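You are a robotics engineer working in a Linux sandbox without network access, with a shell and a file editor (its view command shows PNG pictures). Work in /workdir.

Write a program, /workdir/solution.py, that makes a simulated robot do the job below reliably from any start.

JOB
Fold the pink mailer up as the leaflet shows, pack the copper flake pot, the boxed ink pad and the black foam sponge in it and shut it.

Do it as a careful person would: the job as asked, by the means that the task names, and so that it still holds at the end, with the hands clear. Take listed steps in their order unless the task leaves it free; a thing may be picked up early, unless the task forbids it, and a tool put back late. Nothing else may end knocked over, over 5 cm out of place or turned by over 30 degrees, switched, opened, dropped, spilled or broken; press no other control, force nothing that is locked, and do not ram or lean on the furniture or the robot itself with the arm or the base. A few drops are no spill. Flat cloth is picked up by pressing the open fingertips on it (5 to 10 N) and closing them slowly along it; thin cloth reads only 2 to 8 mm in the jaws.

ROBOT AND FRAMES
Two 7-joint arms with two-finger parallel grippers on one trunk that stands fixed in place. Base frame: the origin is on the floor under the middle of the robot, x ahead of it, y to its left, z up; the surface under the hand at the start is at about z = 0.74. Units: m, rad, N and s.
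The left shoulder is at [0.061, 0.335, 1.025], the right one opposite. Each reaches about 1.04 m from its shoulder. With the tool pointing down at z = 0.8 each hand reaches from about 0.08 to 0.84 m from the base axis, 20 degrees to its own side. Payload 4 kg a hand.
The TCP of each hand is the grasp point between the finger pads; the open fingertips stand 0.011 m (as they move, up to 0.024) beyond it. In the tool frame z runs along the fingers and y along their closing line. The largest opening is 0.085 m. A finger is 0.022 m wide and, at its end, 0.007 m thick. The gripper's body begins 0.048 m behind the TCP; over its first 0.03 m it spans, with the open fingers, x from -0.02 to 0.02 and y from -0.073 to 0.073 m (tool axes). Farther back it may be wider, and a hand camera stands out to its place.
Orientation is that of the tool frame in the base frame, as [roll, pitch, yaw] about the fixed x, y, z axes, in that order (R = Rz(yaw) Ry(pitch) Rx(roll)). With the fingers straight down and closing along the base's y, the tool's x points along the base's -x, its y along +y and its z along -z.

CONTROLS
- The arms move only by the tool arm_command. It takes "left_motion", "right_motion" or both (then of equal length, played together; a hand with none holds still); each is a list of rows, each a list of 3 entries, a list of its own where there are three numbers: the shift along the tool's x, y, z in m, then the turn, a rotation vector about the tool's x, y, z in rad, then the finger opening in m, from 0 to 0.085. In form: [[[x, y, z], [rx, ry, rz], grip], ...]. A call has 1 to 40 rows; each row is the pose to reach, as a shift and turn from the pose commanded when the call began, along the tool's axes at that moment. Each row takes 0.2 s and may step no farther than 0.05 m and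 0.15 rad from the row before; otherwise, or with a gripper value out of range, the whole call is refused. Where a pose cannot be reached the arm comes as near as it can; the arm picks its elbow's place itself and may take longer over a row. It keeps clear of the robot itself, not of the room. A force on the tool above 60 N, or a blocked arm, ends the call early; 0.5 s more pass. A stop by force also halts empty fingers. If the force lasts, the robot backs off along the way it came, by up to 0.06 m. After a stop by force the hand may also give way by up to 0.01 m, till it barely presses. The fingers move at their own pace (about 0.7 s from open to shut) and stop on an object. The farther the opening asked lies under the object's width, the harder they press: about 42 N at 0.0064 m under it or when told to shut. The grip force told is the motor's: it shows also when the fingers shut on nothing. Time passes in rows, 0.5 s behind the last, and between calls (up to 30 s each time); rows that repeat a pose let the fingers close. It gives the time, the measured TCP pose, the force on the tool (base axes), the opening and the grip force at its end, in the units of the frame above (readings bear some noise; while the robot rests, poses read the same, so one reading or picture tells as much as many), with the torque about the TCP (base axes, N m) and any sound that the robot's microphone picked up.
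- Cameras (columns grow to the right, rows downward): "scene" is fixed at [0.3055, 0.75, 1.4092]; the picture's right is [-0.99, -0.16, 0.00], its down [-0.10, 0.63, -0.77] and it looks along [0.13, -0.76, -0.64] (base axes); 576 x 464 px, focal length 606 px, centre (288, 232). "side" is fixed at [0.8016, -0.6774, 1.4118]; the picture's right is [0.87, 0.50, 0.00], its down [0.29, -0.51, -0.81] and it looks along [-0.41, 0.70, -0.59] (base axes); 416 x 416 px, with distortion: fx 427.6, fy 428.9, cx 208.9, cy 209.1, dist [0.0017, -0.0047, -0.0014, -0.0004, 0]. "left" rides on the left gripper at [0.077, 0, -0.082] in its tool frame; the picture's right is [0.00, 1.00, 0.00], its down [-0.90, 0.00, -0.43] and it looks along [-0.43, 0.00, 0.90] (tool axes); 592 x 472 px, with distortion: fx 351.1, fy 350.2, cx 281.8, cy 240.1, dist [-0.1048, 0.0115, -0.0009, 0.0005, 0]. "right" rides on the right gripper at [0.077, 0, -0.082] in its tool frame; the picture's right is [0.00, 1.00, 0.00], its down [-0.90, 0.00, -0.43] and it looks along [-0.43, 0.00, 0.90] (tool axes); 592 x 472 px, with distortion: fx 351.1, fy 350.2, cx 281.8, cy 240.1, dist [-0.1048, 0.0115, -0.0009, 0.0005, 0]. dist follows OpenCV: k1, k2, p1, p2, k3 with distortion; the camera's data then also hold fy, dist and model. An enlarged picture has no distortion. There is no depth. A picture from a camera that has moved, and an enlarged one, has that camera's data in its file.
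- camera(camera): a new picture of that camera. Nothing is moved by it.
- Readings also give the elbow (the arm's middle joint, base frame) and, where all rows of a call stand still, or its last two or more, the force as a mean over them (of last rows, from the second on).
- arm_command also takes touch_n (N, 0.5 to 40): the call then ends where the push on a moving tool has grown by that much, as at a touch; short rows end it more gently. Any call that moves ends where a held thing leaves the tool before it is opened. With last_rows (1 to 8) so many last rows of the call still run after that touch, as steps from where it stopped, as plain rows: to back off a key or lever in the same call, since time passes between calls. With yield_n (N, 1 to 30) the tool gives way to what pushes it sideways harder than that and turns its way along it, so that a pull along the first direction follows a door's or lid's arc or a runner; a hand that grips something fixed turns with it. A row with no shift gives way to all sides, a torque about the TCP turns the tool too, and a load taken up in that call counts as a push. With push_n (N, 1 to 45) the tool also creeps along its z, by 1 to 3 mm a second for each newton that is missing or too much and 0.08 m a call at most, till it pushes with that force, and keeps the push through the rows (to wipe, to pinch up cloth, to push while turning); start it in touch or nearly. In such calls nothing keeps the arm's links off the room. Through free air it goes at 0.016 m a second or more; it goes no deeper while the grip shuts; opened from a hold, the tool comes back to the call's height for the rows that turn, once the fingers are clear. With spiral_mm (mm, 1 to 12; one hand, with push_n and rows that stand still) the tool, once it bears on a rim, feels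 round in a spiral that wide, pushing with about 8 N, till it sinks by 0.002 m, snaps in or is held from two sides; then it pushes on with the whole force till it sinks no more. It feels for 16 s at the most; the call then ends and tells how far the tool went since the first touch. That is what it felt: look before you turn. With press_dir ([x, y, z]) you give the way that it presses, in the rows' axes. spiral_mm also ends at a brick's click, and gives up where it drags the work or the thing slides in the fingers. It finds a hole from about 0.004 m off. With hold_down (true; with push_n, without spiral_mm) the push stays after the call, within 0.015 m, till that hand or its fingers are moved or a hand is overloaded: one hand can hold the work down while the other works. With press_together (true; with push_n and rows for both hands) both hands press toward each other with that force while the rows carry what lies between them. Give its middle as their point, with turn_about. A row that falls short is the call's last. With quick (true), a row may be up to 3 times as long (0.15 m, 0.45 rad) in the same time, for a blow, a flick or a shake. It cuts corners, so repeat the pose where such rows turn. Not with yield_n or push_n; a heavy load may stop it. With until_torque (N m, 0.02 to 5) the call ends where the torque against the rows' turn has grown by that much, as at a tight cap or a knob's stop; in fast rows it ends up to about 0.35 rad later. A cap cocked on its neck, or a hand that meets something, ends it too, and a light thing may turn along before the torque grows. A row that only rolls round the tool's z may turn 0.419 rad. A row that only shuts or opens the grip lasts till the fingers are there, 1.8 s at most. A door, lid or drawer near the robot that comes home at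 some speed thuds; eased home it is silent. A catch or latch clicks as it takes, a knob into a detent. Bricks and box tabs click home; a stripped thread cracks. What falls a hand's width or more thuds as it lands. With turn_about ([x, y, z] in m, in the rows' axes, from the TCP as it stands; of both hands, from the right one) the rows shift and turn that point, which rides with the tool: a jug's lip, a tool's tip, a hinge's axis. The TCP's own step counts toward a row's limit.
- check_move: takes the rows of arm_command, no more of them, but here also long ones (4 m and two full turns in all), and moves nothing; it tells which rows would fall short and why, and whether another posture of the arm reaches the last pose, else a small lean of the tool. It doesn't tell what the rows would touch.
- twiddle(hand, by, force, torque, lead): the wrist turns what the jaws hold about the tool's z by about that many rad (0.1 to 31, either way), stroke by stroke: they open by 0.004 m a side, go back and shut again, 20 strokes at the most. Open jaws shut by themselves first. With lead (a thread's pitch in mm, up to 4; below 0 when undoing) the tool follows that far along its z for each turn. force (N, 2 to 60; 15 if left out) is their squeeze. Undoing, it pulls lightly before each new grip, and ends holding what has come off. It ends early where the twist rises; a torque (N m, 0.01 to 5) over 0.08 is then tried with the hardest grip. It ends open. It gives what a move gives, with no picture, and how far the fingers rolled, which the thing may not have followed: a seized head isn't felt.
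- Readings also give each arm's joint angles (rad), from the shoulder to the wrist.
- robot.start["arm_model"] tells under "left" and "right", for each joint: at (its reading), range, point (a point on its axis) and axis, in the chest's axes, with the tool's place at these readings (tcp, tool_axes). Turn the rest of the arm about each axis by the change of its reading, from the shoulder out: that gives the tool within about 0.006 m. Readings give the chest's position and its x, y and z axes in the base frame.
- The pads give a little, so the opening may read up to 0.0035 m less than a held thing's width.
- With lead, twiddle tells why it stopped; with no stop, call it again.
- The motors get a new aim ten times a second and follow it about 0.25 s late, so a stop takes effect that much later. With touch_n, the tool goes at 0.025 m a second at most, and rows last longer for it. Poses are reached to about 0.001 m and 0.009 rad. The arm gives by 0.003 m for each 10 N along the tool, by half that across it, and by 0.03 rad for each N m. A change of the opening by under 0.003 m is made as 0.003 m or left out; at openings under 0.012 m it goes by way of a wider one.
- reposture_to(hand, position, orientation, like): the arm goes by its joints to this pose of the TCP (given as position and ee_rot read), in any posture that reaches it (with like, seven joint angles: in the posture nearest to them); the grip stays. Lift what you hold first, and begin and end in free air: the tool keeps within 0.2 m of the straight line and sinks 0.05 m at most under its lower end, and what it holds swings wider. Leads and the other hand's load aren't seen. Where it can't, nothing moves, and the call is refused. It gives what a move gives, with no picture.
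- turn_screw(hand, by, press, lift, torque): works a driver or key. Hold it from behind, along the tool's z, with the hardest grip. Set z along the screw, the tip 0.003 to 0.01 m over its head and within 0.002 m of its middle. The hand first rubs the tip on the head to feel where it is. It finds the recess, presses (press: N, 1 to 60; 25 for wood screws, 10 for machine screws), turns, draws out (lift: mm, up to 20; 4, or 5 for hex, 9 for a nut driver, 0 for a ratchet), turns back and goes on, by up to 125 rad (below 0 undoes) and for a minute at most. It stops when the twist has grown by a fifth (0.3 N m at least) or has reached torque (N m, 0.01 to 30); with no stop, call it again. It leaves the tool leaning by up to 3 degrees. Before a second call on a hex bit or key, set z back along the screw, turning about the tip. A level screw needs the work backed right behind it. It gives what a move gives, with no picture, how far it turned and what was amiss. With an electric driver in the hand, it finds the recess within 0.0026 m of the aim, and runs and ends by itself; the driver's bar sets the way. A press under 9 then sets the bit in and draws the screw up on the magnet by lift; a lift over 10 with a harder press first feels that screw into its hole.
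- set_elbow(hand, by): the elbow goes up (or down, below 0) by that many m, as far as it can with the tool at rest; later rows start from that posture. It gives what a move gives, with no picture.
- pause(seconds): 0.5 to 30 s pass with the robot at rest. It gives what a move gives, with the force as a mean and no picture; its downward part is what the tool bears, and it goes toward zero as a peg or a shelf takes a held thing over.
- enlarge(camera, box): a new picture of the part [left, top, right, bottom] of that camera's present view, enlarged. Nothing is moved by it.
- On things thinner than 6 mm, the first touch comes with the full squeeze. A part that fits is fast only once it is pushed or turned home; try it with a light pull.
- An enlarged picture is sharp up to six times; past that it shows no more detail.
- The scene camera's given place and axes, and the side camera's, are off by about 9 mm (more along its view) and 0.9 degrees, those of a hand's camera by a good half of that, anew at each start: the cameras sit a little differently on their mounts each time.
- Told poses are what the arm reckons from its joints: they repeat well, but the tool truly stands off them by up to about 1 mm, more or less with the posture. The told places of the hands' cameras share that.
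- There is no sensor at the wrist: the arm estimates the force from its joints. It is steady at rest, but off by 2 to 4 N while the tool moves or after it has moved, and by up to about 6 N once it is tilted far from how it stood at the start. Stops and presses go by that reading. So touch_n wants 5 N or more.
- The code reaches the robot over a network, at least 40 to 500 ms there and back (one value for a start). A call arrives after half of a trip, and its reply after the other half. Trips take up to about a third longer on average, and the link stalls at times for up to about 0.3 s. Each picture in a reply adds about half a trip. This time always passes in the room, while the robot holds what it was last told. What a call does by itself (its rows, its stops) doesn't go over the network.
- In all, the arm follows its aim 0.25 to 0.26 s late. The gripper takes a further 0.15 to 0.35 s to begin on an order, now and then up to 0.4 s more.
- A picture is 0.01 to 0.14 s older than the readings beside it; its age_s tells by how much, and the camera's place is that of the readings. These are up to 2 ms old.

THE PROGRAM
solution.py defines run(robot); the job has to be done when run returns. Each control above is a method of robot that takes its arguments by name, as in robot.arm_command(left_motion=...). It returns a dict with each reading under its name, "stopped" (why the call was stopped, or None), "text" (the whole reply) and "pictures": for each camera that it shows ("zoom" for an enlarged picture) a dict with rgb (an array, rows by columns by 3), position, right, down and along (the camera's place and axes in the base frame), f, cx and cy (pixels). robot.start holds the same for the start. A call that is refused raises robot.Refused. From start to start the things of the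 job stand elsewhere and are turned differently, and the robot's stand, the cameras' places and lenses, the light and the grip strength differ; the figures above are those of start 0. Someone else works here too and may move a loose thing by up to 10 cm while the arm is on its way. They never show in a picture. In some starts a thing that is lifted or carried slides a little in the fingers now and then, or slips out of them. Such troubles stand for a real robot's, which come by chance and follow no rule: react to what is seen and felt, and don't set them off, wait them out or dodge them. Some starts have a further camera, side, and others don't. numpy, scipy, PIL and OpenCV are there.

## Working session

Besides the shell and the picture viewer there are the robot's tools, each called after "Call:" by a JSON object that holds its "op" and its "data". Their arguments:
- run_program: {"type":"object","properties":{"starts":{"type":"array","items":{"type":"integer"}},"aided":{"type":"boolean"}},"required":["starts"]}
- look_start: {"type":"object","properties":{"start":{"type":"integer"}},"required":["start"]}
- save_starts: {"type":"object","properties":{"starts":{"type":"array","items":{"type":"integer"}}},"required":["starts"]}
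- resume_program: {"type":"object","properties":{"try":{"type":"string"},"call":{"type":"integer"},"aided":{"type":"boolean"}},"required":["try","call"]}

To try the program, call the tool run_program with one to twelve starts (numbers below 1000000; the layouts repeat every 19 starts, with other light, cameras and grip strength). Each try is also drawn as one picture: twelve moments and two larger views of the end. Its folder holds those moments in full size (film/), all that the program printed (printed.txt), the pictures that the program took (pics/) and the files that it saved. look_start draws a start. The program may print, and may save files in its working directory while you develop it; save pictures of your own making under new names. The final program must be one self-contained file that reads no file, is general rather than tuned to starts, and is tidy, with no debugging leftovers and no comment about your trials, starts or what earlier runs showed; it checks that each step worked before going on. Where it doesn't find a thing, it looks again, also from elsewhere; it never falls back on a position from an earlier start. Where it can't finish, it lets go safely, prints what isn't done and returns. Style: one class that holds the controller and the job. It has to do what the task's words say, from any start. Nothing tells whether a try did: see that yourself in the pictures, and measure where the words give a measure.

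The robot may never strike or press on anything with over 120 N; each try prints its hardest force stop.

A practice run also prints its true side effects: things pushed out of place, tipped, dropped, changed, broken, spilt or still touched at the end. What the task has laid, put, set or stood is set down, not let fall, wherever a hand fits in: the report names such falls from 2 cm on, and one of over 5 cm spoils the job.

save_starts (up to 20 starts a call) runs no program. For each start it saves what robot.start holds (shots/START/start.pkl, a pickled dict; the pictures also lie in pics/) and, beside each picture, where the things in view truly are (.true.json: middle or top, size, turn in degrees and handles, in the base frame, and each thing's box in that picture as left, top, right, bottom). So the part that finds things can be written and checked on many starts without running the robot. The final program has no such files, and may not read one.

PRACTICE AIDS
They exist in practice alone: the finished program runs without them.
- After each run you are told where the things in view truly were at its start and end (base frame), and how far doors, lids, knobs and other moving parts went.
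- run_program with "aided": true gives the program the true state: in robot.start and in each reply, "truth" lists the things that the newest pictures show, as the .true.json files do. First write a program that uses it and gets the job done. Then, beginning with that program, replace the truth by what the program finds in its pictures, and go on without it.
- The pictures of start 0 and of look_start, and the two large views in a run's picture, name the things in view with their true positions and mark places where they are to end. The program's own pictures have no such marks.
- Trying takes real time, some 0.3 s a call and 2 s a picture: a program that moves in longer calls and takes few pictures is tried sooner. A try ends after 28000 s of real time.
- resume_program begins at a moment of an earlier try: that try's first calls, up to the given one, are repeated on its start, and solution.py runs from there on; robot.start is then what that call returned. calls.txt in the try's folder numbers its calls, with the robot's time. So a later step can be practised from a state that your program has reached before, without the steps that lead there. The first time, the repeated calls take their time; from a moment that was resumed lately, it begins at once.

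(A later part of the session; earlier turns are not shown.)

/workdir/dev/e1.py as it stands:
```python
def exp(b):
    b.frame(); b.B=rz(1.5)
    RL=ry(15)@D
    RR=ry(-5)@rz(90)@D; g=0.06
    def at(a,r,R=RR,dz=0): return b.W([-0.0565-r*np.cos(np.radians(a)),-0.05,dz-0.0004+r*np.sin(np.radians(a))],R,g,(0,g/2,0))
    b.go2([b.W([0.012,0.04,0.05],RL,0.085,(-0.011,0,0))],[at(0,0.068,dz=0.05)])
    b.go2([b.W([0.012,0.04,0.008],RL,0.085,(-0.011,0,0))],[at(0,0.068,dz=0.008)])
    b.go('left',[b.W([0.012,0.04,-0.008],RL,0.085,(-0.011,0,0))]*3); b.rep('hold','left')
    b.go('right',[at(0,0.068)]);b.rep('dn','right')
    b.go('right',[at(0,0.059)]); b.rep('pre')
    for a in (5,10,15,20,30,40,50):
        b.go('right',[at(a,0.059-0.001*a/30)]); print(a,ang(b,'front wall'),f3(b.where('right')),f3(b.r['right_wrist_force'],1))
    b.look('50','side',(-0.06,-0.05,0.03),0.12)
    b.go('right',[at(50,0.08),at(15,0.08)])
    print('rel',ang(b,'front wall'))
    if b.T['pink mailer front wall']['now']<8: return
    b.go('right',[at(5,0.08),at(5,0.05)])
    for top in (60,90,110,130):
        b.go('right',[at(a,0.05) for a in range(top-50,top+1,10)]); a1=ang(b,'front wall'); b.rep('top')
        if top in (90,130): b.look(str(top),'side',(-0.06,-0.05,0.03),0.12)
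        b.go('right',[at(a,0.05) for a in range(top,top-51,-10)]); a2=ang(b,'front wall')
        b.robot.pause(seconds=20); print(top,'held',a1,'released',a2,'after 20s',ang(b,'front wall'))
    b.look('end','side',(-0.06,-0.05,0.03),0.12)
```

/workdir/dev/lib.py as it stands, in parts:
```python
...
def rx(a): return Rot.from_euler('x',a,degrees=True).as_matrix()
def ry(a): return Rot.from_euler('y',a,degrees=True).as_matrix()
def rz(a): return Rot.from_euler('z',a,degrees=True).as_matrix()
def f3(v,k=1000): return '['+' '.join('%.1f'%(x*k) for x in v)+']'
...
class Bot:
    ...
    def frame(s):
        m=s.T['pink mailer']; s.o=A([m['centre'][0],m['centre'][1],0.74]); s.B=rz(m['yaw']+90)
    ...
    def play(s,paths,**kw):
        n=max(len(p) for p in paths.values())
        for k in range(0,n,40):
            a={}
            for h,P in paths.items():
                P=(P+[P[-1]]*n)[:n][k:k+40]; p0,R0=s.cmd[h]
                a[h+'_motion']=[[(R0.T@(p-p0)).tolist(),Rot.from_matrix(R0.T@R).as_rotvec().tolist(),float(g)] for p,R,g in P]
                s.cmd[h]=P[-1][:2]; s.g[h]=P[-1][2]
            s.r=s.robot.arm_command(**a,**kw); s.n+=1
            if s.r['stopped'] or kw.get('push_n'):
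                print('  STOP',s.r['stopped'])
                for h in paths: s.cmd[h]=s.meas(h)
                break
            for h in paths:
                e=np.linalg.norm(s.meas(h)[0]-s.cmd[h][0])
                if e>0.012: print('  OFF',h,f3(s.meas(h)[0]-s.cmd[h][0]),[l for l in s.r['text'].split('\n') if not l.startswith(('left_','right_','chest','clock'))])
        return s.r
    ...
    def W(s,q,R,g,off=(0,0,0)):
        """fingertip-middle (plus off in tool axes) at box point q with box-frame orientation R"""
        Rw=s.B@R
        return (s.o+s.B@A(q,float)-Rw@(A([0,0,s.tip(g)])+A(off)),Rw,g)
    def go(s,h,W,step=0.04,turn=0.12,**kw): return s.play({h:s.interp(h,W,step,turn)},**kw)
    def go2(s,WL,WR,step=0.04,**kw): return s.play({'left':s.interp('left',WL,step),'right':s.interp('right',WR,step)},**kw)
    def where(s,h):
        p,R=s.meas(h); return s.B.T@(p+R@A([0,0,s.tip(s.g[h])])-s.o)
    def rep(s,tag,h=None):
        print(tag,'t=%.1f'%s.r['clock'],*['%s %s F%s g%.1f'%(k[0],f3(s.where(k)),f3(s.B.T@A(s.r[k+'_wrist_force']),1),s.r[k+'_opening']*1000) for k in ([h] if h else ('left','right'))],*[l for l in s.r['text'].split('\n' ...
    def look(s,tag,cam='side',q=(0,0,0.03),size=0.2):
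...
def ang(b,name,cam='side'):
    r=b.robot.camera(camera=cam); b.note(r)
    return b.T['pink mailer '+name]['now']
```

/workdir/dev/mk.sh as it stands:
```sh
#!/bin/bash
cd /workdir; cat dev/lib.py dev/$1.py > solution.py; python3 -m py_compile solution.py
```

Call:
{"op": "run_program", "data": {"starts": [8]}}

```text
start 8: the program ran to its end; ended at 85 s after 50 calls; force stops 0; side effects: none; picture: runs/012_start8/film.png
truly, at the start (base frame, m): pink mailer middle [0.376, 0.015, 0.741], turned -89.0 degrees; copper flake pot middle [0.301, 0.36, 0.756], turned 168.0 degrees; pink mailer inside top [0.38, 0.015, 0.743], turned -89.0 degrees; boxed ink pad middle [0.312, -0.302, 0.751], turned -135.0 degrees; black foam sponge middle [0.442, -0.252, 0.749]; pink mailer right inner wall middle [0.381, -0.179, 0.741], turned to 0.0 degrees (shut 90.0, open 0.0); pink mailer right back ear middle [0.466, -0.098, 0.741], turned to 0.0 degrees (shut 90.0, open 0.0); pink mailer right wall top middle [0.38, -0.145, 0.741], turned to 0.0 degrees (shut 90.0, open 0.0); pink mailer right lid wing middle [0.554, -0.086, 0.741], turned to 0.0 degrees (shut 90.0, open 0.0); pink mailer right outer wall middle [0.379, -0.11, 0.741], turned to -0.0 degrees (shut 90.0, open 0.0); pink mailer left back ear middle [0.46, 0.132, 0.741], turned to 0.0 degrees (shut 90.0, open 0.0); pink mailer left wall top middle [0.372, 0.175, 0.741], turned to 0.0 degrees (shut 90.0, open 0.0); pink mailer left outer wall middle [0.373, 0.14, 0.741], turned to -0.0 degrees (shut 90.0, open 0.0); pink mailer left inner wall middle [0.371, 0.209, 0.741], turned to 0.0 degrees (shut 90.0, open 0.0); pink mailer right front ear middle [0.292, -0.102, 0.741],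 turned to -0.0 degrees (shut 90.0, open 0.0); pink mailer left lid wing middle [0.548, 0.125, 0.741], turned to 0.0 degrees (shut 90.0, open 0.0)
truly, at the end (base frame, m): pink mailer middle [0.376, 0.015, 0.741], turned -89.0 degrees; copper flake pot middle [0.301, 0.36, 0.756], turned 168.0 degrees; pink mailer inside top [0.38, 0.015, 0.743], turned -89.0 degrees; boxed ink pad middle [0.312, -0.302, 0.751], turned -135.0 degrees; black foam sponge middle [0.442, -0.252, 0.749]; pink mailer right back ear middle [0.466, -0.098, 0.741], turned to 0.0 degrees (shut 90.0, open 0.0); pink mailer right lid wing middle [0.554, -0.086, 0.741], turned to 0.0 degrees (shut 90.0, open 0.0); pink mailer back wall middle [0.464, 0.017, 0.741], turned to -0.0 degrees (shut 90.0, open 0.0); pink mailer lid middle [0.551, 0.02, 0.741], turned to -0.0 degrees (shut 90.0, open 0.0); pink mailer right outer wall middle [0.379, -0.11, 0.741], turned to -0.0 degrees (shut 90.0, open 0.0); pink mailer tuck flap middle [0.633, 0.022, 0.741], turned to -0.0 degrees (shut 90.0, open 0.0); pink mailer right wall top middle [0.38, -0.145, 0.741], turned to 0.0 degrees (shut 90.0, open 0.0); pink mailer left back ear middle [0.46, 0.132, 0.741], turned to 0.0 degrees (shut 90.0, open 0.0); pink mailer left lid wing middle [0.548, 0.125, 0.741], turned to 0.0 degrees (shut 90.0, open 0.0); pink mailer right inner wall middle [0.381, -0.179, 0.741], turned to 0.0 degrees (shut 90.0, open 0.0); pink mailer left inner wall middle [0.371, 0.209, 0.741], turned to 0.0 degrees (shut 90.0, open 0.0)
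truly, parts that move: pink mailer right inner wall turns from 90 (shut) to 0 (open) degrees: 0 at the start, 0 to 0 on the way, 0 at the end; pink mailer right back ear turns from 90 (shut) to 0 (open) degrees: 0 at the start, 0 to 0 on the way, 0 at the end; pink mailer right wall top turns from 90 (shut) to 0 (open) degrees: 0 at the start, 0 to 0 on the way, 0 at the end; pink mailer right lid wing turns from 90 (shut) to 0 (open) degrees: 0 at the start, 0 to 0 on the way, 0 at the end; pink mailer right outer wall turns from 90 (shut) to 0 (open) degrees: -0 at the start, -0 to -0 on the way, -0 at the end; pink mailer left back ear turns from 90 (shut) to 0 (open) degrees: 0 at the start, 0 to 0 on the way, 0 at the end; pink mailer left wall top turns from 90 (shut) to 0 (open) degrees: 0 at the start, 0 to 0 on the way, 0 at the end; pink mailer left outer wall turns from 90 (shut) to 0 (open) degrees: -0 at the start, -0 to -0 on the way, -0 at the end
g 0.085 ['10.4 (model 11.0) Fz 8', '11.0 (model 11.0) Fz 10']
g 0.07 ['15.8 (model 18.4) Fz 3', '16.1 (model 18.4) Fz 7']
g 0.055 ['19.5 (model 20.9) Fz 6', '20.1 (model 20.9) Fz 10']
g 0.04 ['22.1 (model 22.5) Fz 6', '22.5 (model 22.5) Fz 12']
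g 0.02 ['23.7 (model 23.6) Fz 10', '24.2 (model 23.6) Fz 11']
g 0 ['23.5 (model 24.0) Fz 8', '24.2 (model 24.0) Fz 12']
about y closed 10 ['25.2 (model 25.5) Fz 9', '25.7 (model 25.5) Fz 9']
about y closed 25 ['25.9 (model 26.4) Fz 9', '26.4 (model 26.4) Fz 10']
about y closed 45 ['24.1 (model 24.7) Fz 7', '24.6 (model 24.7) Fz 8']
about y closed -25 ['26.0 (model 26.4) Fz 6', '26.6 (model 26.4) Fz 8']
about x closed 10 ['23.7 (model 24.9) Fz 5', '24.5 (model 24.9) Fz 10']
about x closed 25 ['23.0 (model 24.7) Fz 5', '23.7 (model 24.7) Fz 9']
about x closed -25 ['23.3 (model 24.7) Fz 6', '23.2 (model 24.7) Fz 8']
about x open60 5 ['21.2 (model 23.4) Fz 7', '21.2 (model 23.4) Fz 6']
about x open60 10 ['23.9 (model 26.3) Fz 1', '24.1 (model 26.3) Fz 6']
about x open60 25 ['30.8 (model 34.0) Fz 1', '30.9 (model 34.0) Fz 5']
  OFF left [11.6 72.6 -48.0] ['left hand out of reach, approached as far as the arm can: row 13 (row 13: joint 7 at its end (1 is at the shoulder); short by 0.005 m and 0.035 rad)', "left joints allow a turn about the tool's z of: [0.0, -6.109]", "right joints allow a turn about the tool's z of: [4.887, -1.92]"]
  OFF right [3.1 -24.5 -5.2] ['left hand out of reach, approached as far as the arm can: row 13 (row 13: joint 7 at its end (1 is at the shoulder); short by 0.005 m and 0.035 rad)', "left joints allow a turn about the tool's z of: [0.0, -6.109]", "right joints allow a turn about the tool's z of: [4.887, -1.92]"]
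```

```bash
cd /workdir; sed -i "s/def tip(s,g): .*/def tip(s,g): return float(np.interp(g,[0,.02,.04,.055,.07,.085],[.024,.024,.0224,.0199,.016,.0108]))/" dev/lib.py; sed -i 's/dz-0.0004/dz-0.0008/' dev/e1.py; dev/mk.sh e1
```

```text
(no output)
```

Call:
{"op": "run_program", "data": {"starts": [8], "aided": true}}

```text
start 8: the program ran to its end; ended at 24 s after 22 calls; force stops 0; side effects: order box is still touched; picture: runs/013_start8/film.png
truly, at the start (base frame, m): pink mailer middle [0.376, 0.015, 0.741], turned -89.0 degrees; copper flake pot middle [0.301, 0.36, 0.756], turned 168.0 degrees; pink mailer inside top [0.38, 0.015, 0.743], turned -89.0 degrees; boxed ink pad middle [0.312, -0.302, 0.751], turned -135.0 degrees; black foam sponge middle [0.442, -0.252, 0.749]; pink mailer right inner wall middle [0.381, -0.179, 0.741], turned to 0.0 degrees (shut 90.0, open 0.0); pink mailer right back ear middle [0.466, -0.098, 0.741], turned to 0.0 degrees (shut 90.0, open 0.0); pink mailer right wall top middle [0.38, -0.145, 0.741], turned to 0.0 degrees (shut 90.0, open 0.0); pink mailer right lid wing middle [0.554, -0.086, 0.741], turned to 0.0 degrees (shut 90.0, open 0.0); pink mailer right outer wall middle [0.379, -0.11, 0.741], turned to -0.0 degrees (shut 90.0, open 0.0); pink mailer left back ear middle [0.46, 0.132, 0.741], turned to 0.0 degrees (shut 90.0, open 0.0); pink mailer left wall top middle [0.372, 0.175, 0.741], turned to 0.0 degrees (shut 90.0, open 0.0); pink mailer left outer wall middle [0.373, 0.14, 0.741], turned to -0.0 degrees (shut 90.0, open 0.0); pink mailer left inner wall middle [0.371, 0.209, 0.741], turned to 0.0 degrees (shut 90.0, open 0.0); pink mailer right front ear middle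 [0.292, -0.102, 0.741], turned to -0.0 degrees (shut 90.0, open 0.0); pink mailer left lid wing middle [0.548, 0.125, 0.741], turned to 0.0 degrees (shut 90.0, open 0.0)
truly, at the end (base frame, m): pink mailer middle [0.377, 0.015, 0.741], turned -88.0 degrees; copper flake pot middle [0.301, 0.36, 0.756], turned 168.0 degrees; pink mailer inside top [0.381, 0.015, 0.743], turned -88.0 degrees; boxed ink pad middle [0.312, -0.302, 0.751], turned -135.0 degrees; black foam sponge middle [0.442, -0.252, 0.749]; pink mailer front wall middle [0.289, 0.013, 0.742], turned to 0.4 degrees (shut 90.0, open 0.0); pink mailer right front ear middle [0.294, -0.102, 0.742], turned to 0.0 degrees (shut 90.0, open 0.0); pink mailer left outer wall middle [0.373, 0.14, 0.742], turned to 0.0 degrees (shut 90.0, open 0.0); pink mailer back wall middle [0.465, 0.018, 0.741], turned to 0.0 degrees (shut 90.0, open 0.0); pink mailer left back ear middle [0.46, 0.132, 0.742], turned to 0.0 degrees (shut 90.0, open 0.0); pink mailer left front ear middle [0.287, 0.127, 0.742], turned to 0.0 degrees (shut 90.0, open 0.0); pink mailer left wall top middle [0.372, 0.175, 0.742], turned to -0.0 degrees (shut 90.0, open 0.0); pink mailer right outer wall middle [0.381, -0.11, 0.742], turned to 0.0 degrees (shut 90.0, open 0.0); pink mailer left inner wall middle [0.371, 0.209, 0.742], turned to -0.0 degrees (shut 90.0, open 0.0); pink mailer right wall top middle [0.382, -0.145, 0.742], turned to -0.0 degrees (shut 90.0, open 0.0); pink mailer lid middle [0.551, 0.02, 0.741], turned to -0.0 degrees (shut 90.0, open 0.0)
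truly, parts that move: pink mailer right inner wall turns from 90 (shut) to 0 (open) degrees: 0 at the start, 0 to 0 on the way, -0 at the end; pink mailer right back ear turns from 90 (shut) to 0 (open) degrees: 0 at the start, 0 to 0 on the way, 0 at the end; pink mailer right wall top turns from 90 (shut) to 0 (open) degrees: 0 at the start, 0 to 0 on the way, -0 at the end; pink mailer right lid wing turns from 90 (shut) to 0 (open) degrees: 0 at the start, 0 to 0 on the way, 0 at the end; pink mailer right outer wall turns from 90 (shut) to 0 (open) degrees: -0 at the start, -0 to -0 on the way, 0 at the end; pink mailer left back ear turns from 90 (shut) to 0 (open) degrees: 0 at the start, 0 to 0 on the way, 0 at the end; pink mailer left wall top turns from 90 (shut) to 0 (open) degrees: 0 at the start, 0 to 0 on the way, -0 at the end; pink mailer left outer wall turns from 90 (shut) to 0 (open) degrees: -0 at the start, -0 to -0 on the way, 0 at the end
hold t=6.5 l [1.7 39.3 4.8] F[-2.4 1.1 20.8] g85.7
dn t=7.7 r [-95.3 -49.6 3.3] F[-2.0 -0.6 3.2] g60.5
pre t=8.7 l [1.8 39.2 4.8] F[-2.2 0.9 20.0] g85.7 r [-88.5 -49.8 2.9] F[-7.9 0.7 2.7] g61.2
5 2.8 [-88.0 -50.3 6.5] [-7.2 -1.3 -0.1]
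10 6.5 [-87.4 -50.7 10.7] [-6.9 -0.9 -1.4]
15 0.4 [-83.2 -49.9 17.2] [-2.7 -0.9 -0.1]
20 0.4 [-81.6 -49.9 22.3] [-3.2 -0.2 -1.5]
30 0.4 [-77.2 -50.0 30.9] [-2.7 0.7 0.1]
40 0.4 [-71.2 -50.9 39.0] [-1.3 1.2 -0.6]
50 0.4 [-63.9 -49.8 46.5] [-2.6 0.6 0.0]
    50 B=0 F=0 Lbe=0 Lfe=0 Li=-0 Lo=0 Lt=-0 Rfe=0 Ri=-0 Ro=0 Rt=-0 ([0.377, 0.015, 0.741], -88.0, 0)
rel 0.4
```

```bash
cd /workdir; sed -i 's/0.04,-0.008\]/0.04,-0.013]/; s/at(0,0.059)/at(0,0.058)/; s/at(a,0.059-0.001\*a\/30)/at(a,0.058-0.005*min(a,20)\/20)/' dev/e1.py; sed -i "s/if e>0.012: print/if e>0.02: print/" dev/lib.py; dev/mk.sh e1
```

```text
(no output)
```

Call:
{"op": "run_program", "data": {"starts": [8], "aided": true}}

```text
start 8: the program ran to its end; ended at 24 s after 22 calls; force stops 0; side effects: order box is still touched; picture: runs/014_start8/film.png
truly, at the start (base frame, m): pink mailer middle [0.376, 0.015, 0.741], turned -89.0 degrees; copper flake pot middle [0.301, 0.36, 0.756], turned 168.0 degrees; pink mailer inside top [0.38, 0.015, 0.743], turned -89.0 degrees; boxed ink pad middle [0.312, -0.302, 0.751], turned -135.0 degrees; black foam sponge middle [0.442, -0.252, 0.749]; pink mailer right inner wall middle [0.381, -0.179, 0.741], turned to 0.0 degrees (shut 90.0, open 0.0); pink mailer right back ear middle [0.466, -0.098, 0.741], turned to 0.0 degrees (shut 90.0, open 0.0); pink mailer right wall top middle [0.38, -0.145, 0.741], turned to 0.0 degrees (shut 90.0, open 0.0); pink mailer right lid wing middle [0.554, -0.086, 0.741], turned to 0.0 degrees (shut 90.0, open 0.0); pink mailer right outer wall middle [0.379, -0.11, 0.741], turned to -0.0 degrees (shut 90.0, open 0.0); pink mailer left back ear middle [0.46, 0.132, 0.741], turned to 0.0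 degrees (shut 90.0, open 0.0); pink mailer left wall top middle [0.372, 0.175, 0.741], turned to 0.0 degrees (shut 90.0, open 0.0); pink mailer left outer wall middle [0.373, 0.14, 0.741], turned to -0.0 degrees (shut 90.0, open 0.0); pink mailer left inner wall middle [0.371, 0.209, 0.741], turned to 0.0 degrees (shut 90.0, open 0.0); pink mailer right front ear middle [0.292, -0.102, 0.741], turned to -0.0 degrees (shut 90.0, open 0.0); pink mailer left lid wing middle [0.548, 0.125, 0.741], turned to 0.0 degrees (shut 90.0, open 0.0)
truly, at the end (base frame, m): pink mailer middle [0.379, 0.015, 0.741], turned -88.0 degrees; copper flake pot middle [0.301, 0.36, 0.756], turned 168.0 degrees; pink mailer inside top [0.383, 0.015, 0.743], turned -88.0 degrees; boxed ink pad middle [0.312, -0.302, 0.751], turned -135.0 degrees; black foam sponge middle [0.442, -0.252, 0.749]; pink mailer front wall middle [0.291, 0.011, 0.742], turned to 0.1 degrees (shut 90.0, open 0.0); pink mailer right front ear middle [0.297, -0.104, 0.742], turned to 0.0 degrees (shut 90.0, open 0.0); pink mailer left outer wall middle [0.373, 0.139, 0.742], turned to 0.0 degrees (shut 90.0, open 0.0); pink mailer back wall middle [0.467, 0.018, 0.741], turned to 0.0 degrees (shut 90.0, open 0.0); pink mailer left back ear middle [0.46, 0.133, 0.741], turned to 0.0 degrees (shut 90.0, open 0.0); pink mailer left front ear middle [0.287, 0.126, 0.742], turned to 0.0 degrees (shut 90.0, open 0.0); pink mailer left wall top middle [0.372, 0.174, 0.742], turned to -0.0 degrees (shut 90.0, open 0.0); pink mailer right outer wall middle [0.384, -0.11, 0.742], turned to 0.0 degrees (shut 90.0, open 0.0); pink mailer left inner wall middle [0.37, 0.209, 0.742], turned to -0.0 degrees (shut 90.0, open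 0.0); pink mailer right wall top middle [0.385, -0.145, 0.742], turned to -0.0 degrees (shut 90.0, open 0.0); pink mailer right back ear middle [0.47, -0.097, 0.742], turned to 0.0 degrees (shut 90.0, open 0.0)
truly, parts that move: pink mailer right inner wall turns from 90 (shut) to 0 (open) degrees: 0 at the start, 0 to 0 on the way, -0 at the end; pink mailer right back ear turns from 90 (shut) to 0 (open) degrees: 0 at the start, 0 to 0 on the way, 0 at the end; pink mailer right wall top turns from 90 (shut) to 0 (open) degrees: 0 at the start, 0 to 0 on the way, -0 at the end; pink mailer right lid wing turns from 90 (shut) to 0 (open) degrees: 0 at the start, 0 to 0 on the way, 0 at the end; pink mailer right outer wall turns from 90 (shut) to 0 (open) degrees: -0 at the start, -0 to -0 on the way, 0 at the end; pink mailer left back ear turns from 90 (shut) to 0 (open) degrees: 0 at the start, 0 to 0 on the way, 0 at the end; pink mailer left wall top turns from 90 (shut) to 0 (open) degrees: 0 at the start, 0 to 0 on the way, -0 at the end; pink mailer left outer wall turns from 90 (shut) to 0 (open) degrees: -0 at the start, -0 to -0 on the way, 0 at the end
hold t=6.6 l [2.1 39.0 4.6] F[-4.9 3.9 30.4] g85.7
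dn t=7.7 r [-95.2 -50.5 3.3] F[-2.7 -0.9 2.7] g60.5
pre t=8.8 l [2.2 38.5 4.2] F[-4.2 2.6 29.6] g85.9 r [-88.4 -50.2 2.8] F[-8.7 -0.3 1.8] g61.2
5 2.7 [-87.2 -50.8 6.2] [-8.7 -1.3 -2.0]
10 6.1 [-85.7 -51.5 10.3] [-7.5 0.5 -1.1]
15 9.7 [-84.1 -51.8 14.3] [-9.9 -2.3 -1.1]
20 0.1 [-76.8 -50.5 19.4] [-1.7 1.2 0.7]
30 0.1 [-72.9 -50.5 28.7] [-2.3 1.5 1.2]
40 0.1 [-68.0 -50.0 36.0] [-1.3 1.7 -0.1]
50 0.1 [-60.8 -50.0 43.2] [-2.2 0.9 0.2]
    50 B=0 F=0 Lbe=0 Lfe=0 Li=-0 Lo=0 Lt=-0 Rfe=0 Ri=-0 Ro=0 Rt=-0 ([0.379, 0.015, 0.741], -88.0, 0)
rel 0.1
```

```bash
cd /workdir; cat > dev/e1.py <<'E'
def exp(b):
    b.frame(); b.B=rz(1.5)
    RL=ry(20)@rz(180)@D
    RR=ry(-5)@rz(90)@D; g=0.035; v=-0.035
    def at(a,r,R=RR,dz=0): return b.W([-0.0565-r*np.cos(np.radians(a)),v,dz-0.0008+r*np.sin(np.radians(a))],R,g,(0,g/2,0))
    b.go('left',[b.W([0.06,0.1,0.2],rz(90)@D,0.085)])
    b.go2([b.W([0.02,v+0.01,0.05],RL,0.085,(0.011,0,0))],[at(0,0.068,dz=0.05)])
    b.go2([b.W([0.02,v+0.01,0.008],RL,0.085,(0.011,0,0))],[at(0,0.068,dz=0.008)])
    b.go('left',[b.W([0.02,v+0.01,-0.011],RL,0.085,(0.011,0,0))]*3); b.rep('hold','left')
    b.go('right',[at(0,0.068)]);b.rep('dn','right')
    b.go('right',[at(0,0.058)]); b.rep('pre')
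    for a in (5,10,15,20,25,30,40,50):
        b.go('right',[at(a,0.058-0.005*min(a,20)/20,ry(-5-a/4)@rz(90)@D)]); print(a,ang(b,'front wall'),f3(b.where('right')),f3(b.r['right_wrist_force'],1))
    RR=ry(-18)@rz(90)@D
    b.look('50','side',(-0.06,-0.05,0.03),0.12)
    b.go('right',[at(50,0.08,RR),at(15,0.08,RR)])
    print('rel',ang(b,'front wall'))
    if b.T['pink mailer front wall']['now']<8: return
    RR=ry(-30)@rz(90)@D
    b.go('right',[at(3,0.08,RR),at(3,0.05,RR)])
    for top in (60,90,110,130):
        b.go('right',[at(a,0.05,RR) for a in range(top-50,top+1,10)]); a1=ang(b,'front wall'); b.rep('top')
        if top in (90,130): b.look(str(top),'side',(-0.06,-0.05,0.03),0.12)
        b.go('right',[at(a,0.05,RR) for a in range(top,top-51,-10)]); a2=ang(b,'front wall')
        b.robot.pause(seconds=20); print(top,'held',a1,'released',a2,'after 20s',ang(b,'front wall'))
    b.look('end','side',(-0.06,-0.05,0.03),0.12)
E
dev/mk.sh e1
```

```text
(no output)
```

Call:
{"op": "run_program", "data": {"starts": [8], "aided": true}}

```text
start 8: the program ran to its end; ended at 30 s after 25 calls; force stops 0; side effects: order box is still touched; picture: runs/015_start8/film.png
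truly, at the start (base frame, m): pink mailer middle [0.376, 0.015, 0.741], turned -89.0 degrees; copper flake pot middle [0.301, 0.36, 0.756], turned 168.0 degrees; pink mailer inside top [0.38, 0.015, 0.743], turned -89.0 degrees; boxed ink pad middle [0.312, -0.302, 0.751], turned -135.0 degrees; black foam sponge middle [0.442, -0.252, 0.749]; pink mailer right inner wall middle [0.381, -0.179, 0.741], turned to 0.0 degrees (shut 90.0, open 0.0); pink mailer right back ear middle [0.466, -0.098, 0.741], turned to 0.0 degrees (shut 90.0, open 0.0); pink mailer right wall top middle [0.38, -0.145, 0.741], turned to 0.0 degrees (shut 90.0, open 0.0); pink mailer right lid wing middle [0.554, -0.086, 0.741], turned to 0.0 degrees (shut 90.0, open 0.0); pink mailer right outer wall middle [0.379, -0.11, 0.741], turned to -0.0 degrees (shut 90.0, open 0.0); pink mailer left back ear middle [0.46, 0.132, 0.741], turned to 0.0 degrees (shut 90.0, open 0.0); pink mailer left wall top middle [0.372, 0.175, 0.741], turned to 0.0 degrees (shut 90.0, open 0.0); pink mailer left outer wall middle [0.373, 0.14, 0.741], turned to -0.0 degrees (shut 90.0, open 0.0); pink mailer left inner wall middle [0.371, 0.209, 0.741], turned to 0.0 degrees (shut 90.0, open 0.0); pink mailer right front ear middle [0.292, -0.102, 0.741], turned to -0.0 degrees (shut 90.0, open 0.0); pink mailer left lid wing middle [0.548, 0.125, 0.741], turned to 0.0 degrees (shut 90.0, open 0.0)
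truly, at the end (base frame, m): pink mailer middle [0.379, 0.015, 0.741], turned -88.0 degrees; copper flake pot middle [0.301, 0.36, 0.756], turned 168.0 degrees; pink mailer inside top [0.383, 0.015, 0.743], turned -88.0 degrees; boxed ink pad middle [0.312, -0.302, 0.751], turned -135.0 degrees; black foam sponge middle [0.442, -0.252, 0.749]; pink mailer front wall middle [0.291, 0.012, 0.742], turned to 0.7 degrees (shut 90.0, open 0.0); pink mailer back wall middle [0.467, 0.017, 0.742], turned to 0.0 degrees (shut 90.0, open 0.0); pink mailer right outer wall middle [0.382, -0.11, 0.742], turned to 0.0 degrees (shut 90.0, open 0.0); pink mailer right front ear middle [0.295, -0.103, 0.742], turned to 0.0 degrees (shut 90.0, open 0.0); pink mailer right back ear middle [0.469, -0.098, 0.742], turned to 0.0 degrees (shut 90.0, open 0.0); pink mailer right wall top middle [0.383, -0.145, 0.742], turned to -0.0 degrees (shut 90.0, open 0.0); pink mailer left outer wall middle [0.375, 0.139, 0.742], turned to 0.1 degrees (shut 90.0, open 0.0); pink mailer left back ear middle [0.462, 0.132, 0.742], turned to 0.0 degrees (shut 90.0, open 0.0); pink mailer left front ear middle [0.289, 0.127, 0.742], turned to 0.0 degrees (shut 90.0, open 0.0); pink mailer lid middle [0.553, 0.02, 0.742], turned to -0.0 degrees (shut 90.0, open 0.0); pink mailer right inner wall middle [0.384, -0.18, 0.742], turned to -0.0 degrees (shut 90.0, open 0.0)
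truly, parts that move: pink mailer right inner wall turns from 90 (shut) to 0 (open) degrees: 0 at the start, 0 to 0 on the way, -0 at the end; pink mailer right back ear turns from 90 (shut) to 0 (open) degrees: 0 at the start, 0 to 0 on the way, 0 at the end; pink mailer right wall top turns from 90 (shut) to 0 (open) degrees: 0 at the start, 0 to 0 on the way, -0 at the end; pink mailer right lid wing turns from 90 (shut) to 0 (open) degrees: 0 at the start, 0 to 0 on the way, 0 at the end; pink mailer right outer wall turns from 90 (shut) to 0 (open) degrees: -0 at the start, -0 to -0 on the way, 0 at the end; pink mailer left back ear turns from 90 (shut) to 0 (open) degrees: 0 at the start, 0 to 0 on the way, 0 at the end; pink mailer left wall top turns from 90 (shut) to 0 (open) degrees: 0 at the start, 0 to 0 on the way, 0 at the end; pink mailer left outer wall turns from 90 (shut) to 0 (open) degrees: -0 at the start, -0 to 0.1 on the way, 0.1 at the end
hold t=10.3 l [10.2 -25.9 5.4] F[-2.3 1.7 25.4] g85.7
dn t=11.4 r [-106.9 -35.0 2.1] F[-3.5 -0.3 4.4] g35.5
pre t=12.6 l [10.2 -25.9 5.4] F[-2.2 1.6 25.2] g85.7 r [-100.8 -34.9 2.1] F[-9.2 -0.2 2.7] g36.5
5 2.2 [-99.4 -35.4 5.3] [-8.5 0.6 -0.4]
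10 0.7 [-93.3 -35.2 11.5] [-2.5 1.2 0.5]
15 0.7 [-91.3 -35.2 15.3] [-2.7 1.6 0.2]
20 0.7 [-89.4 -35.4 20.4] [-2.0 2.8 0.7]
25 0.7 [-87.4 -35.5 24.8] [-1.9 2.5 0.6]
30 0.7 [-85.2 -34.5 29.8] [-2.6 1.3 0.2]
40 0.7 [-79.9 -34.7 37.7] [-4.0 0.3 -0.4]
50 0.7 [-73.6 -35.1 45.3] [-1.8 0.9 -0.1]
    50 B=0 F=1 Lbe=0 Lfe=0 Lo=0 lid=-0 Rbe=0 Rfe=0 Ri=-0 Ro=0 Rt=-0 ([0.379, 0.015, 0.741], -88.0, 0)
rel 0.7
```

```bash
cd /workdir; cat > dev/e3.py <<'E'
def exp(b):
    b.frame(); b.B=rz(1.5)
    RL=rx(-20)@rz(-90)@D
    b.go('left',[b.W([0.0,0.05,0.05],RL,0.085,(0.011,0,0))])
    b.go('left',[b.W([0.0,0.03,0.008],RL,0.085,(0.011,0,0))])
    b.go('left',[b.W([0.0,0.03,-0.005],RL,0.085,(0.011,0,0))]*3); b.rep('hold','left')
    g=0.035; off=(0,-g/2,0)
    def st():
        ang(b,'right outer wall'); return [b.T['pink mailer right '+k]['now'] for k in('outer wall','wall top','inner wall')]
    def edge(t):
        t=np.radians(t); return 0.0935+0.063*np.cos(t)+0.0065*np.cos(2*t)+0.0615*np.cos(3*t), 0.063*np.sin(t)+0.0065*np.sin(2*t)+0.0615*np.sin(3*t)
    def at(t,pre,dz=0):
        y,z=edge(t); a=np.radians(3*t)
        return b.W([0,-(y-pre*np.cos(a)),dz-0.0008+z-pre*np.sin(a)*0],rx(6)@D,g,off)
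    b.go('right',[at(0,-0.006,0.04),at(0,-0.006,0.01)]);b.go('right',[at(0,-0.006)]); b.rep('dn','right')
    b.go('right',[at(0,0.0025)]); b.rep('pre')
    for t in (3,6,10,15,20,25,30,35,40):
        b.go('right',[at(t,0.003+t*0.0001)],step=0.01); print(t,st(),f3(b.where('right')),f3(b.r['right_wrist_force'],1))
        if t in(20,30,40): b.look(str(t),'side',(0,-0.15,0.05),0.12)
    b.go('right',[b.W([0,-0.25,0.14],D,g,off)]); print('rel',st())
    b.look('rel','side',(0,-0.15,0.05),0.12)
E
dev/mk.sh e3
```

```text
(no output)
```

Call:
{"op": "run_program", "data": {"starts": [8], "aided": true}}

```text
start 8: the program ran to its end; ended at 34 s after 30 calls; force stops 0; side effects: order box is still touched; picture: runs/016_start8/film.png
truly, at the start (base frame, m): pink mailer middle [0.376, 0.015, 0.741], turned -89.0 degrees; copper flake pot middle [0.301, 0.36, 0.756], turned 168.0 degrees; pink mailer inside top [0.38, 0.015, 0.743], turned -89.0 degrees; boxed ink pad middle [0.312, -0.302, 0.751], turned -135.0 degrees; black foam sponge middle [0.442, -0.252, 0.749]; pink mailer right inner wall middle [0.381, -0.179, 0.741], turned to 0.0 degrees (shut 90.0, open 0.0); pink mailer right back ear middle [0.466, -0.098, 0.741], turned to 0.0 degrees (shut 90.0, open 0.0); pink mailer right wall top middle [0.38, -0.145, 0.741], turned to 0.0 degrees (shut 90.0, open 0.0); pink mailer right lid wing middle [0.554, -0.086, 0.741], turned to 0.0 degrees (shut 90.0, open 0.0); pink mailer right outer wall middle [0.379, -0.11, 0.741], turned to -0.0 degrees (shut 90.0, open 0.0); pink mailer left back ear middle [0.46, 0.132, 0.741], turned to 0.0 degrees (shut 90.0, open 0.0); pink mailer left wall top middle [0.372, 0.175, 0.741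], turned to 0.0 degrees (shut 90.0, open 0.0); pink mailer left outer wall middle [0.373, 0.14, 0.741], turned to -0.0 degrees (shut 90.0, open 0.0); pink mailer left inner wall middle [0.371, 0.209, 0.741], turned to 0.0 degrees (shut 90.0, open 0.0); pink mailer right front ear middle [0.292, -0.102, 0.741], turned to -0.0 degrees (shut 90.0, open 0.0); pink mailer left lid wing middle [0.548, 0.125, 0.741], turned to 0.0 degrees (shut 90.0, open 0.0)
truly, at the end (base frame, m): pink mailer middle [0.376, 0.015, 0.741], turned -89.0 degrees; copper flake pot middle [0.301, 0.36, 0.756], turned 168.0 degrees; pink mailer inside top [0.38, 0.015, 0.743], turned -89.0 degrees; boxed ink pad middle [0.312, -0.302, 0.751], turned -135.0 degrees; black foam sponge middle [0.442, -0.252, 0.749]; pink mailer front wall middle [0.289, 0.013, 0.742], turned to 0.0 degrees (shut 90.0, open 0.0); pink mailer back wall middle [0.464, 0.017, 0.741], turned to 0.0 degrees (shut 90.0, open 0.0); pink mailer left outer wall middle [0.373, 0.14, 0.742], turned to 0.0 degrees (shut 90.0, open 0.0); pink mailer left front ear middle [0.287, 0.128, 0.742], turned to 0.0 degrees (shut 90.0, open 0.0); pink mailer left back ear middle [0.46, 0.132, 0.742], turned to 0.0 degrees (shut 90.0, open 0.0); pink mailer left wall top middle [0.372, 0.175, 0.742], turned to -0.0 degrees (shut 90.0, open 0.0); pink mailer right outer wall middle [0.379, -0.11, 0.742], turned to 0.8 degrees (shut 90.0, open 0.0); pink mailer right front ear middle [0.292, -0.102, 0.742], turned to 0.0 degrees (shut 90.0, open 0.0); pink mailer right inner wall middle [0.381, -0.179, 0.743], turned to 0.1 degrees (shut 90.0, open 0.0); pink mailer right back ear middle [0.466, -0.098, 0.742], turned to 0.0 degrees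 (shut 90.0, open 0.0); pink mailer left inner wall middle [0.372, 0.209, 0.742], turned to -0.0 degrees (shut 90.0, open 0.0)
truly, parts that move: pink mailer right inner wall turns from 90 (shut) to 0 (open) degrees: 0 at the start, 0 to 9.3 on the way, 0.1 at the end; pink mailer right back ear turns from 90 (shut) to 0 (open) degrees: 0 at the start, 0 to 0 on the way, 0 at the end; pink mailer right wall top turns from 90 (shut) to 0 (open) degrees: 0 at the start, 0 to 9.9 on the way, 0.6 at the end; pink mailer right lid wing turns from 90 (shut) to 0 (open) degrees: 0 at the start, 0 to 0 on the way, 0 at the end; pink mailer right outer wall turns from 90 (shut) to 0 (open) degrees: -0 at the start, -0 to 9.8 on the way, 0.8 at the end; pink mailer left back ear turns from 90 (shut) to 0 (open) degrees: 0 at the start, 0 to 0 on the way, 0 at the end; pink mailer left wall top turns from 90 (shut) to 0 (open) degrees: 0 at the start, 0 to 0 on the way, -0 at the end; pink mailer left outer wall turns from 90 (shut) to 0 (open) degrees: -0 at the start, -0 to -0 on the way, 0 at the end
hold t=6.4 l [-0.5 19.6 5.9] F[1.4 3.7 19.3] g85.7
dn t=9.7 r [-0.3 -213.1 2.5] F[-1.4 0.1 5.9] g35.5
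pre t=10.8 l [-0.5 19.7 5.9] F[1.3 3.4 19.0] g85.7 r [-0.3 -205.7 2.5] F[-2.4 -1.6 4.0] g36.0
3 [2.7, 2.8, 2.6] [-0.8 -204.4 14.9] [-0.8 -3.0 -0.2]
6 [4.9, 6.7, 6.4] [-0.4 -201.8 27.8] [-0.7 -1.3 -0.5]
10 [9.7, 9.9, 9.3] [-0.7 -195.8 45.1] [-1.9 -1.8 1.0]
15 [0.8, 0.6, 0.1] [0.1 -182.9 64.7] [-0.4 2.1 0.9]
20 [0.8, 0.6, 0.1] [-0.4 -168.4 80.3] [-2.0 -0.1 0.0]
    20 B=0 F=0 Lbe=0 Lfe=0 Lo=0 Lt=-0 Rbe=0 Rfe=0 Ri=0 Ro=1 Rt=1 ([0.376, 0.015, 0.741], -89.0, 0)
25 [0.8, 0.6, 0.1] [-0.6 -152.3 92.4] [-1.5 0.2 -1.5]
30 [0.8, 0.6, 0.1] [-0.2 -133.4 99.9] [-1.6 1.3 -0.7]
    30 B=0 F=0 Lbe=0 Lfe=0 Lo=0 Lt=-0 Rbe=0 Rfe=0 Ri=0 Ro=1 Rt=1 ([0.376, 0.015, 0.741], -89.0, 0)
35 [0.8, 0.6, 0.1] [-0.1 -115.6 102.6] [-0.7 0.2 0.1]
40 [0.8, 0.6, 0.1] [-0.3 -98.4 100.9] [-2.0 0.0 -0.4]
    40 B=0 F=0 Lbe=0 Lfe=0 Lo=0 Lt=-0 Rbe=0 Rfe=0 Ri=0 Ro=1 Rt=1 ([0.376, 0.015, 0.741], -89.0, 0)
rel [0.8, 0.6, 0.1]
    rel B=0 F=0 Lbe=0 Lfe=0 Li=-0 Lo=0 Lt=-0 Rbe=0 Rfe=0 Ri=0 Ro=1 ([0.376, 0.015, 0.741], -89.0, 0)
```

```bash
cd /workdir; sed -i 's/at(0,0.058)\]); b.rep/at(0,0.053)],step=0.003); b.rep/; s/at(a,0.058-0.005\*min(a,20)\/20,ry(-5-a\/4)@rz(90)@D)\])/at(a,0.053-0.002*min(a,20)\/20)],step=0.003)/; s/v+0.01,-0.011/v+0.01,-0.013/' dev/e1.py; dev/mk.sh e1; grep -n "0.053" dev/e1.py | wc -l
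```

```text
2
```

Call:
{"op": "run_program", "data": {"starts": [8], "aided": true}}

```text
start 8: the program ran to its end; ended at 143 s after 53 calls; force stops 0; side effects: order box is still touched; order box front is still touched; picture: runs/017_start8/film.png
truly, at the start (base frame, m): pink mailer middle [0.376, 0.015, 0.741], turned -89.0 degrees; copper flake pot middle [0.301, 0.36, 0.756], turned 168.0 degrees; pink mailer inside top [0.38, 0.015, 0.743], turned -89.0 degrees; boxed ink pad middle [0.312, -0.302, 0.751], turned -135.0 degrees; black foam sponge middle [0.442, -0.252, 0.749]; pink mailer right inner wall middle [0.381, -0.179, 0.741], turned to 0.0 degrees (shut 90.0, open 0.0); pink mailer right back ear middle [0.466, -0.098, 0.741], turned to 0.0 degrees (shut 90.0, open 0.0); pink mailer right wall top middle [0.38, -0.145, 0.741], turned to 0.0 degrees (shut 90.0, open 0.0); pink mailer right lid wing middle [0.554, -0.086, 0.741], turned to 0.0 degrees (shut 90.0, open 0.0); pink mailer right outer wall middle [0.379, -0.11, 0.741], turned to -0.0 degrees (shut 90.0, open 0.0); pink mailer left back ear middle [0.46, 0.132, 0.741], turned to 0.0 degrees (shut 90.0, open 0.0); pink mailer left wall top middle [0.372, 0.175, 0.741], turned to 0.0 degrees (shut 90.0, open 0.0); pink mailer left outer wall middle [0.373, 0.14, 0.741], turned to -0.0 degrees (shut 90.0, open 0.0); pink mailer left inner wall middle [0.371, 0.209, 0.741], turned to 0.0 degrees (shut 90.0, open 0.0); pink mailer right front ear middle [0.292, -0.102, 0.741], turned to -0.0 degrees (shut 90.0, open 0.0); pink mailer left lid wing middle [0.548, 0.125, 0.741], turned to 0.0 degrees (shut 90.0, open 0.0)
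truly, at the end (base frame, m): pink mailer middle [0.382, 0.014, 0.741], turned -88.0 degrees; copper flake pot middle [0.301, 0.36, 0.756], turned 168.0 degrees; pink mailer inside top [0.386, 0.014, 0.743], turned -88.0 degrees; boxed ink pad middle [0.312, -0.302, 0.751], turned -135.0 degrees; black foam sponge middle [0.442, -0.252, 0.749]; pink mailer front wall middle [0.317, 0.012, 0.771], turned to 72.6 degrees (shut 90.0, open 0.0); pink mailer back wall middle [0.471, 0.017, 0.741], turned to 0.0 degrees (shut 90.0, open 0.0); pink mailer right front ear middle [0.32, -0.103, 0.77], turned to 0.0 degrees (shut 90.0, open 0.0); pink mailer right outer wall middle [0.386, -0.111, 0.742], turned to 0.0 degrees (shut 90.0, open 0.0); pink mailer right back ear middle [0.473, -0.098, 0.742], turned to 0.0 degrees (shut 90.0, open 0.0); pink mailer right wall top middle [0.387, -0.146, 0.742], turned to -0.0 degrees (shut 90.0, open 0.0); pink mailer left outer wall middle [0.379, 0.139, 0.742], turned to 0.1 degrees (shut 90.0, open 0.0); pink mailer left front ear middle [0.314, 0.127, 0.77], turned to 0.0 degrees (shut 90.0, open 0.0); pink mailer left back ear middle [0.466, 0.131, 0.742], turned to 0.0 degrees (shut 90.0, open 0.0); pink mailer lid middle [0.557, 0.019, 0.741], turned to -0.0 degrees (shut 90.0, open 0.0); pink mailer right inner wall middle [0.388, -0.18, 0.742], turned to -0.0 degrees (shut 90.0, open 0.0)
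truly, parts that move: pink mailer right inner wall turns from 90 (shut) to 0 (open) degrees: 0 at the start, 0 to 0 on the way, -0 at the end; pink mailer right back ear turns from 90 (shut) to 0 (open) degrees: 0 at the start, 0 to 0 on the way, 0 at the end; pink mailer right wall top turns from 90 (shut) to 0 (open) degrees: 0 at the start, 0 to 0 on the way, -0 at the end; pink mailer right lid wing turns from 90 (shut) to 0 (open) degrees: 0 at the start, 0 to 0 on the way, 0 at the end; pink mailer right outer wall turns from 90 (shut) to 0 (open) degrees: -0 at the start, -0 to 0.1 on the way, 0 at the end; pink mailer left back ear turns from 90 (shut) to 0 (open) degrees: 0 at the start, 0 to 0 on the way, 0 at the end; pink mailer left wall top turns from 90 (shut) to 0 (open) degrees: 0 at the start, 0 to 0 on the way, 0 at the end; pink mailer left outer wall turns from 90 (shut) to 0 (open) degrees: -0 at the start, -0 to 0.1 on the way, 0.1 at the end
hold t=10.3 l [10.3 -26.0 5.3] F[-3.2 2.7 29.8] g85.7
dn t=11.4 r [-107.0 -34.9 2.1] F[-3.4 -0.3 4.3] g35.5
pre t=13.4 l [12.3 -27.3 5.1] F[-0.7 0.4 26.3] g85.9 r [-98.3 -35.0 2.1] F[-13.5 -0.8 4.1] g36.7
5 1.8 [-96.6 -35.5 4.1] [-12.1 -0.8 -2.2]
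10 5.5 [-95.8 -35.6 8.3] [-12.7 -1.8 -1.6]
15 9.8 [-95.3 -35.6 12.8] [-11.9 0.5 -1.6]
20 12.2 [-92.8 -36.2 16.2] [-10.9 0.4 -1.8]
25 16.1 [-91.6 -36.1 20.2] [-12.5 -1.2 -1.4]
30 20.8 [-89.7 -36.0 25.2] [-11.8 -2.7 0.2]
40 28.8 [-85.6 -35.9 33.1] [-13.2 -1.4 1.5]
50 37.2 [-79.7 -35.7 40.4] [-15.6 -3.0 5.4]
    50 B=0 F=37 Lbe=0 Lfe=0 Lo=0 lid=-0 Rbe=0 Rfe=0 Ri=-0 Ro=0 Rt=-0 ([0.382, 0.014, 0.741], -88.0, 0)
rel 14.8
top t=35.5 l [15.3 -27.1 4.6] F[3.3 -0.3 24.2] g86.4 r [-68.4 -34.9 51.4] F[-4.9 1.6 -0.7] g36.0
60 held 53.0 released 25.1 after 20s 25.1
top t=62.2 l [15.1 -27.2 4.6] F[3.3 -0.4 24.4] g86.9 r [-43.5 -34.7 58.6] F[-5.2 0.5 0.0] g36.0
    90 B=0 F=80 Lbe=0 Lfe=0 Lo=0 lid=-0 Rbe=0 Rfe=0 Ri=-0 Ro=0 Rt=-0 ([0.383, 0.014, 0.741], -88.0, 0)
90 held 80.4 released 41.3 after 20s 41.3
top t=89.8 l [15.0 -27.1 4.6] F[3.1 -0.5 24.6] g86.9 r [-25.8 -34.7 56.2] F[-4.9 2.2 0.1] g36.0
110 held 101.3 released 54.7 after 20s 54.6
top t=116.8 l [14.9 -26.7 4.7] F[7.1 -0.7 24.1] g86.9 r [-15.1 -33.7 53.6] F[-18.3 -0.4 13.0] g36.0
    130 B=0 F=116 Lbe=0 Lfe=0 Lo=0 lid=-0 Rbe=0 Rfe=0 Ri=-0 Ro=0 Rt=-0 ([0.383, 0.014, 0.741], -88.0, 0)
130 held 115.5 released 72.7 after 20s 72.6
    end B=0 F=73 Lbe=0 Lfe=0 Lo=0 lid=-0 Rbe=0 Rfe=0 Ri=-0 Ro=0 Rt=-0 ([0.382, 0.014, 0.741], -88.0, 0)
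```

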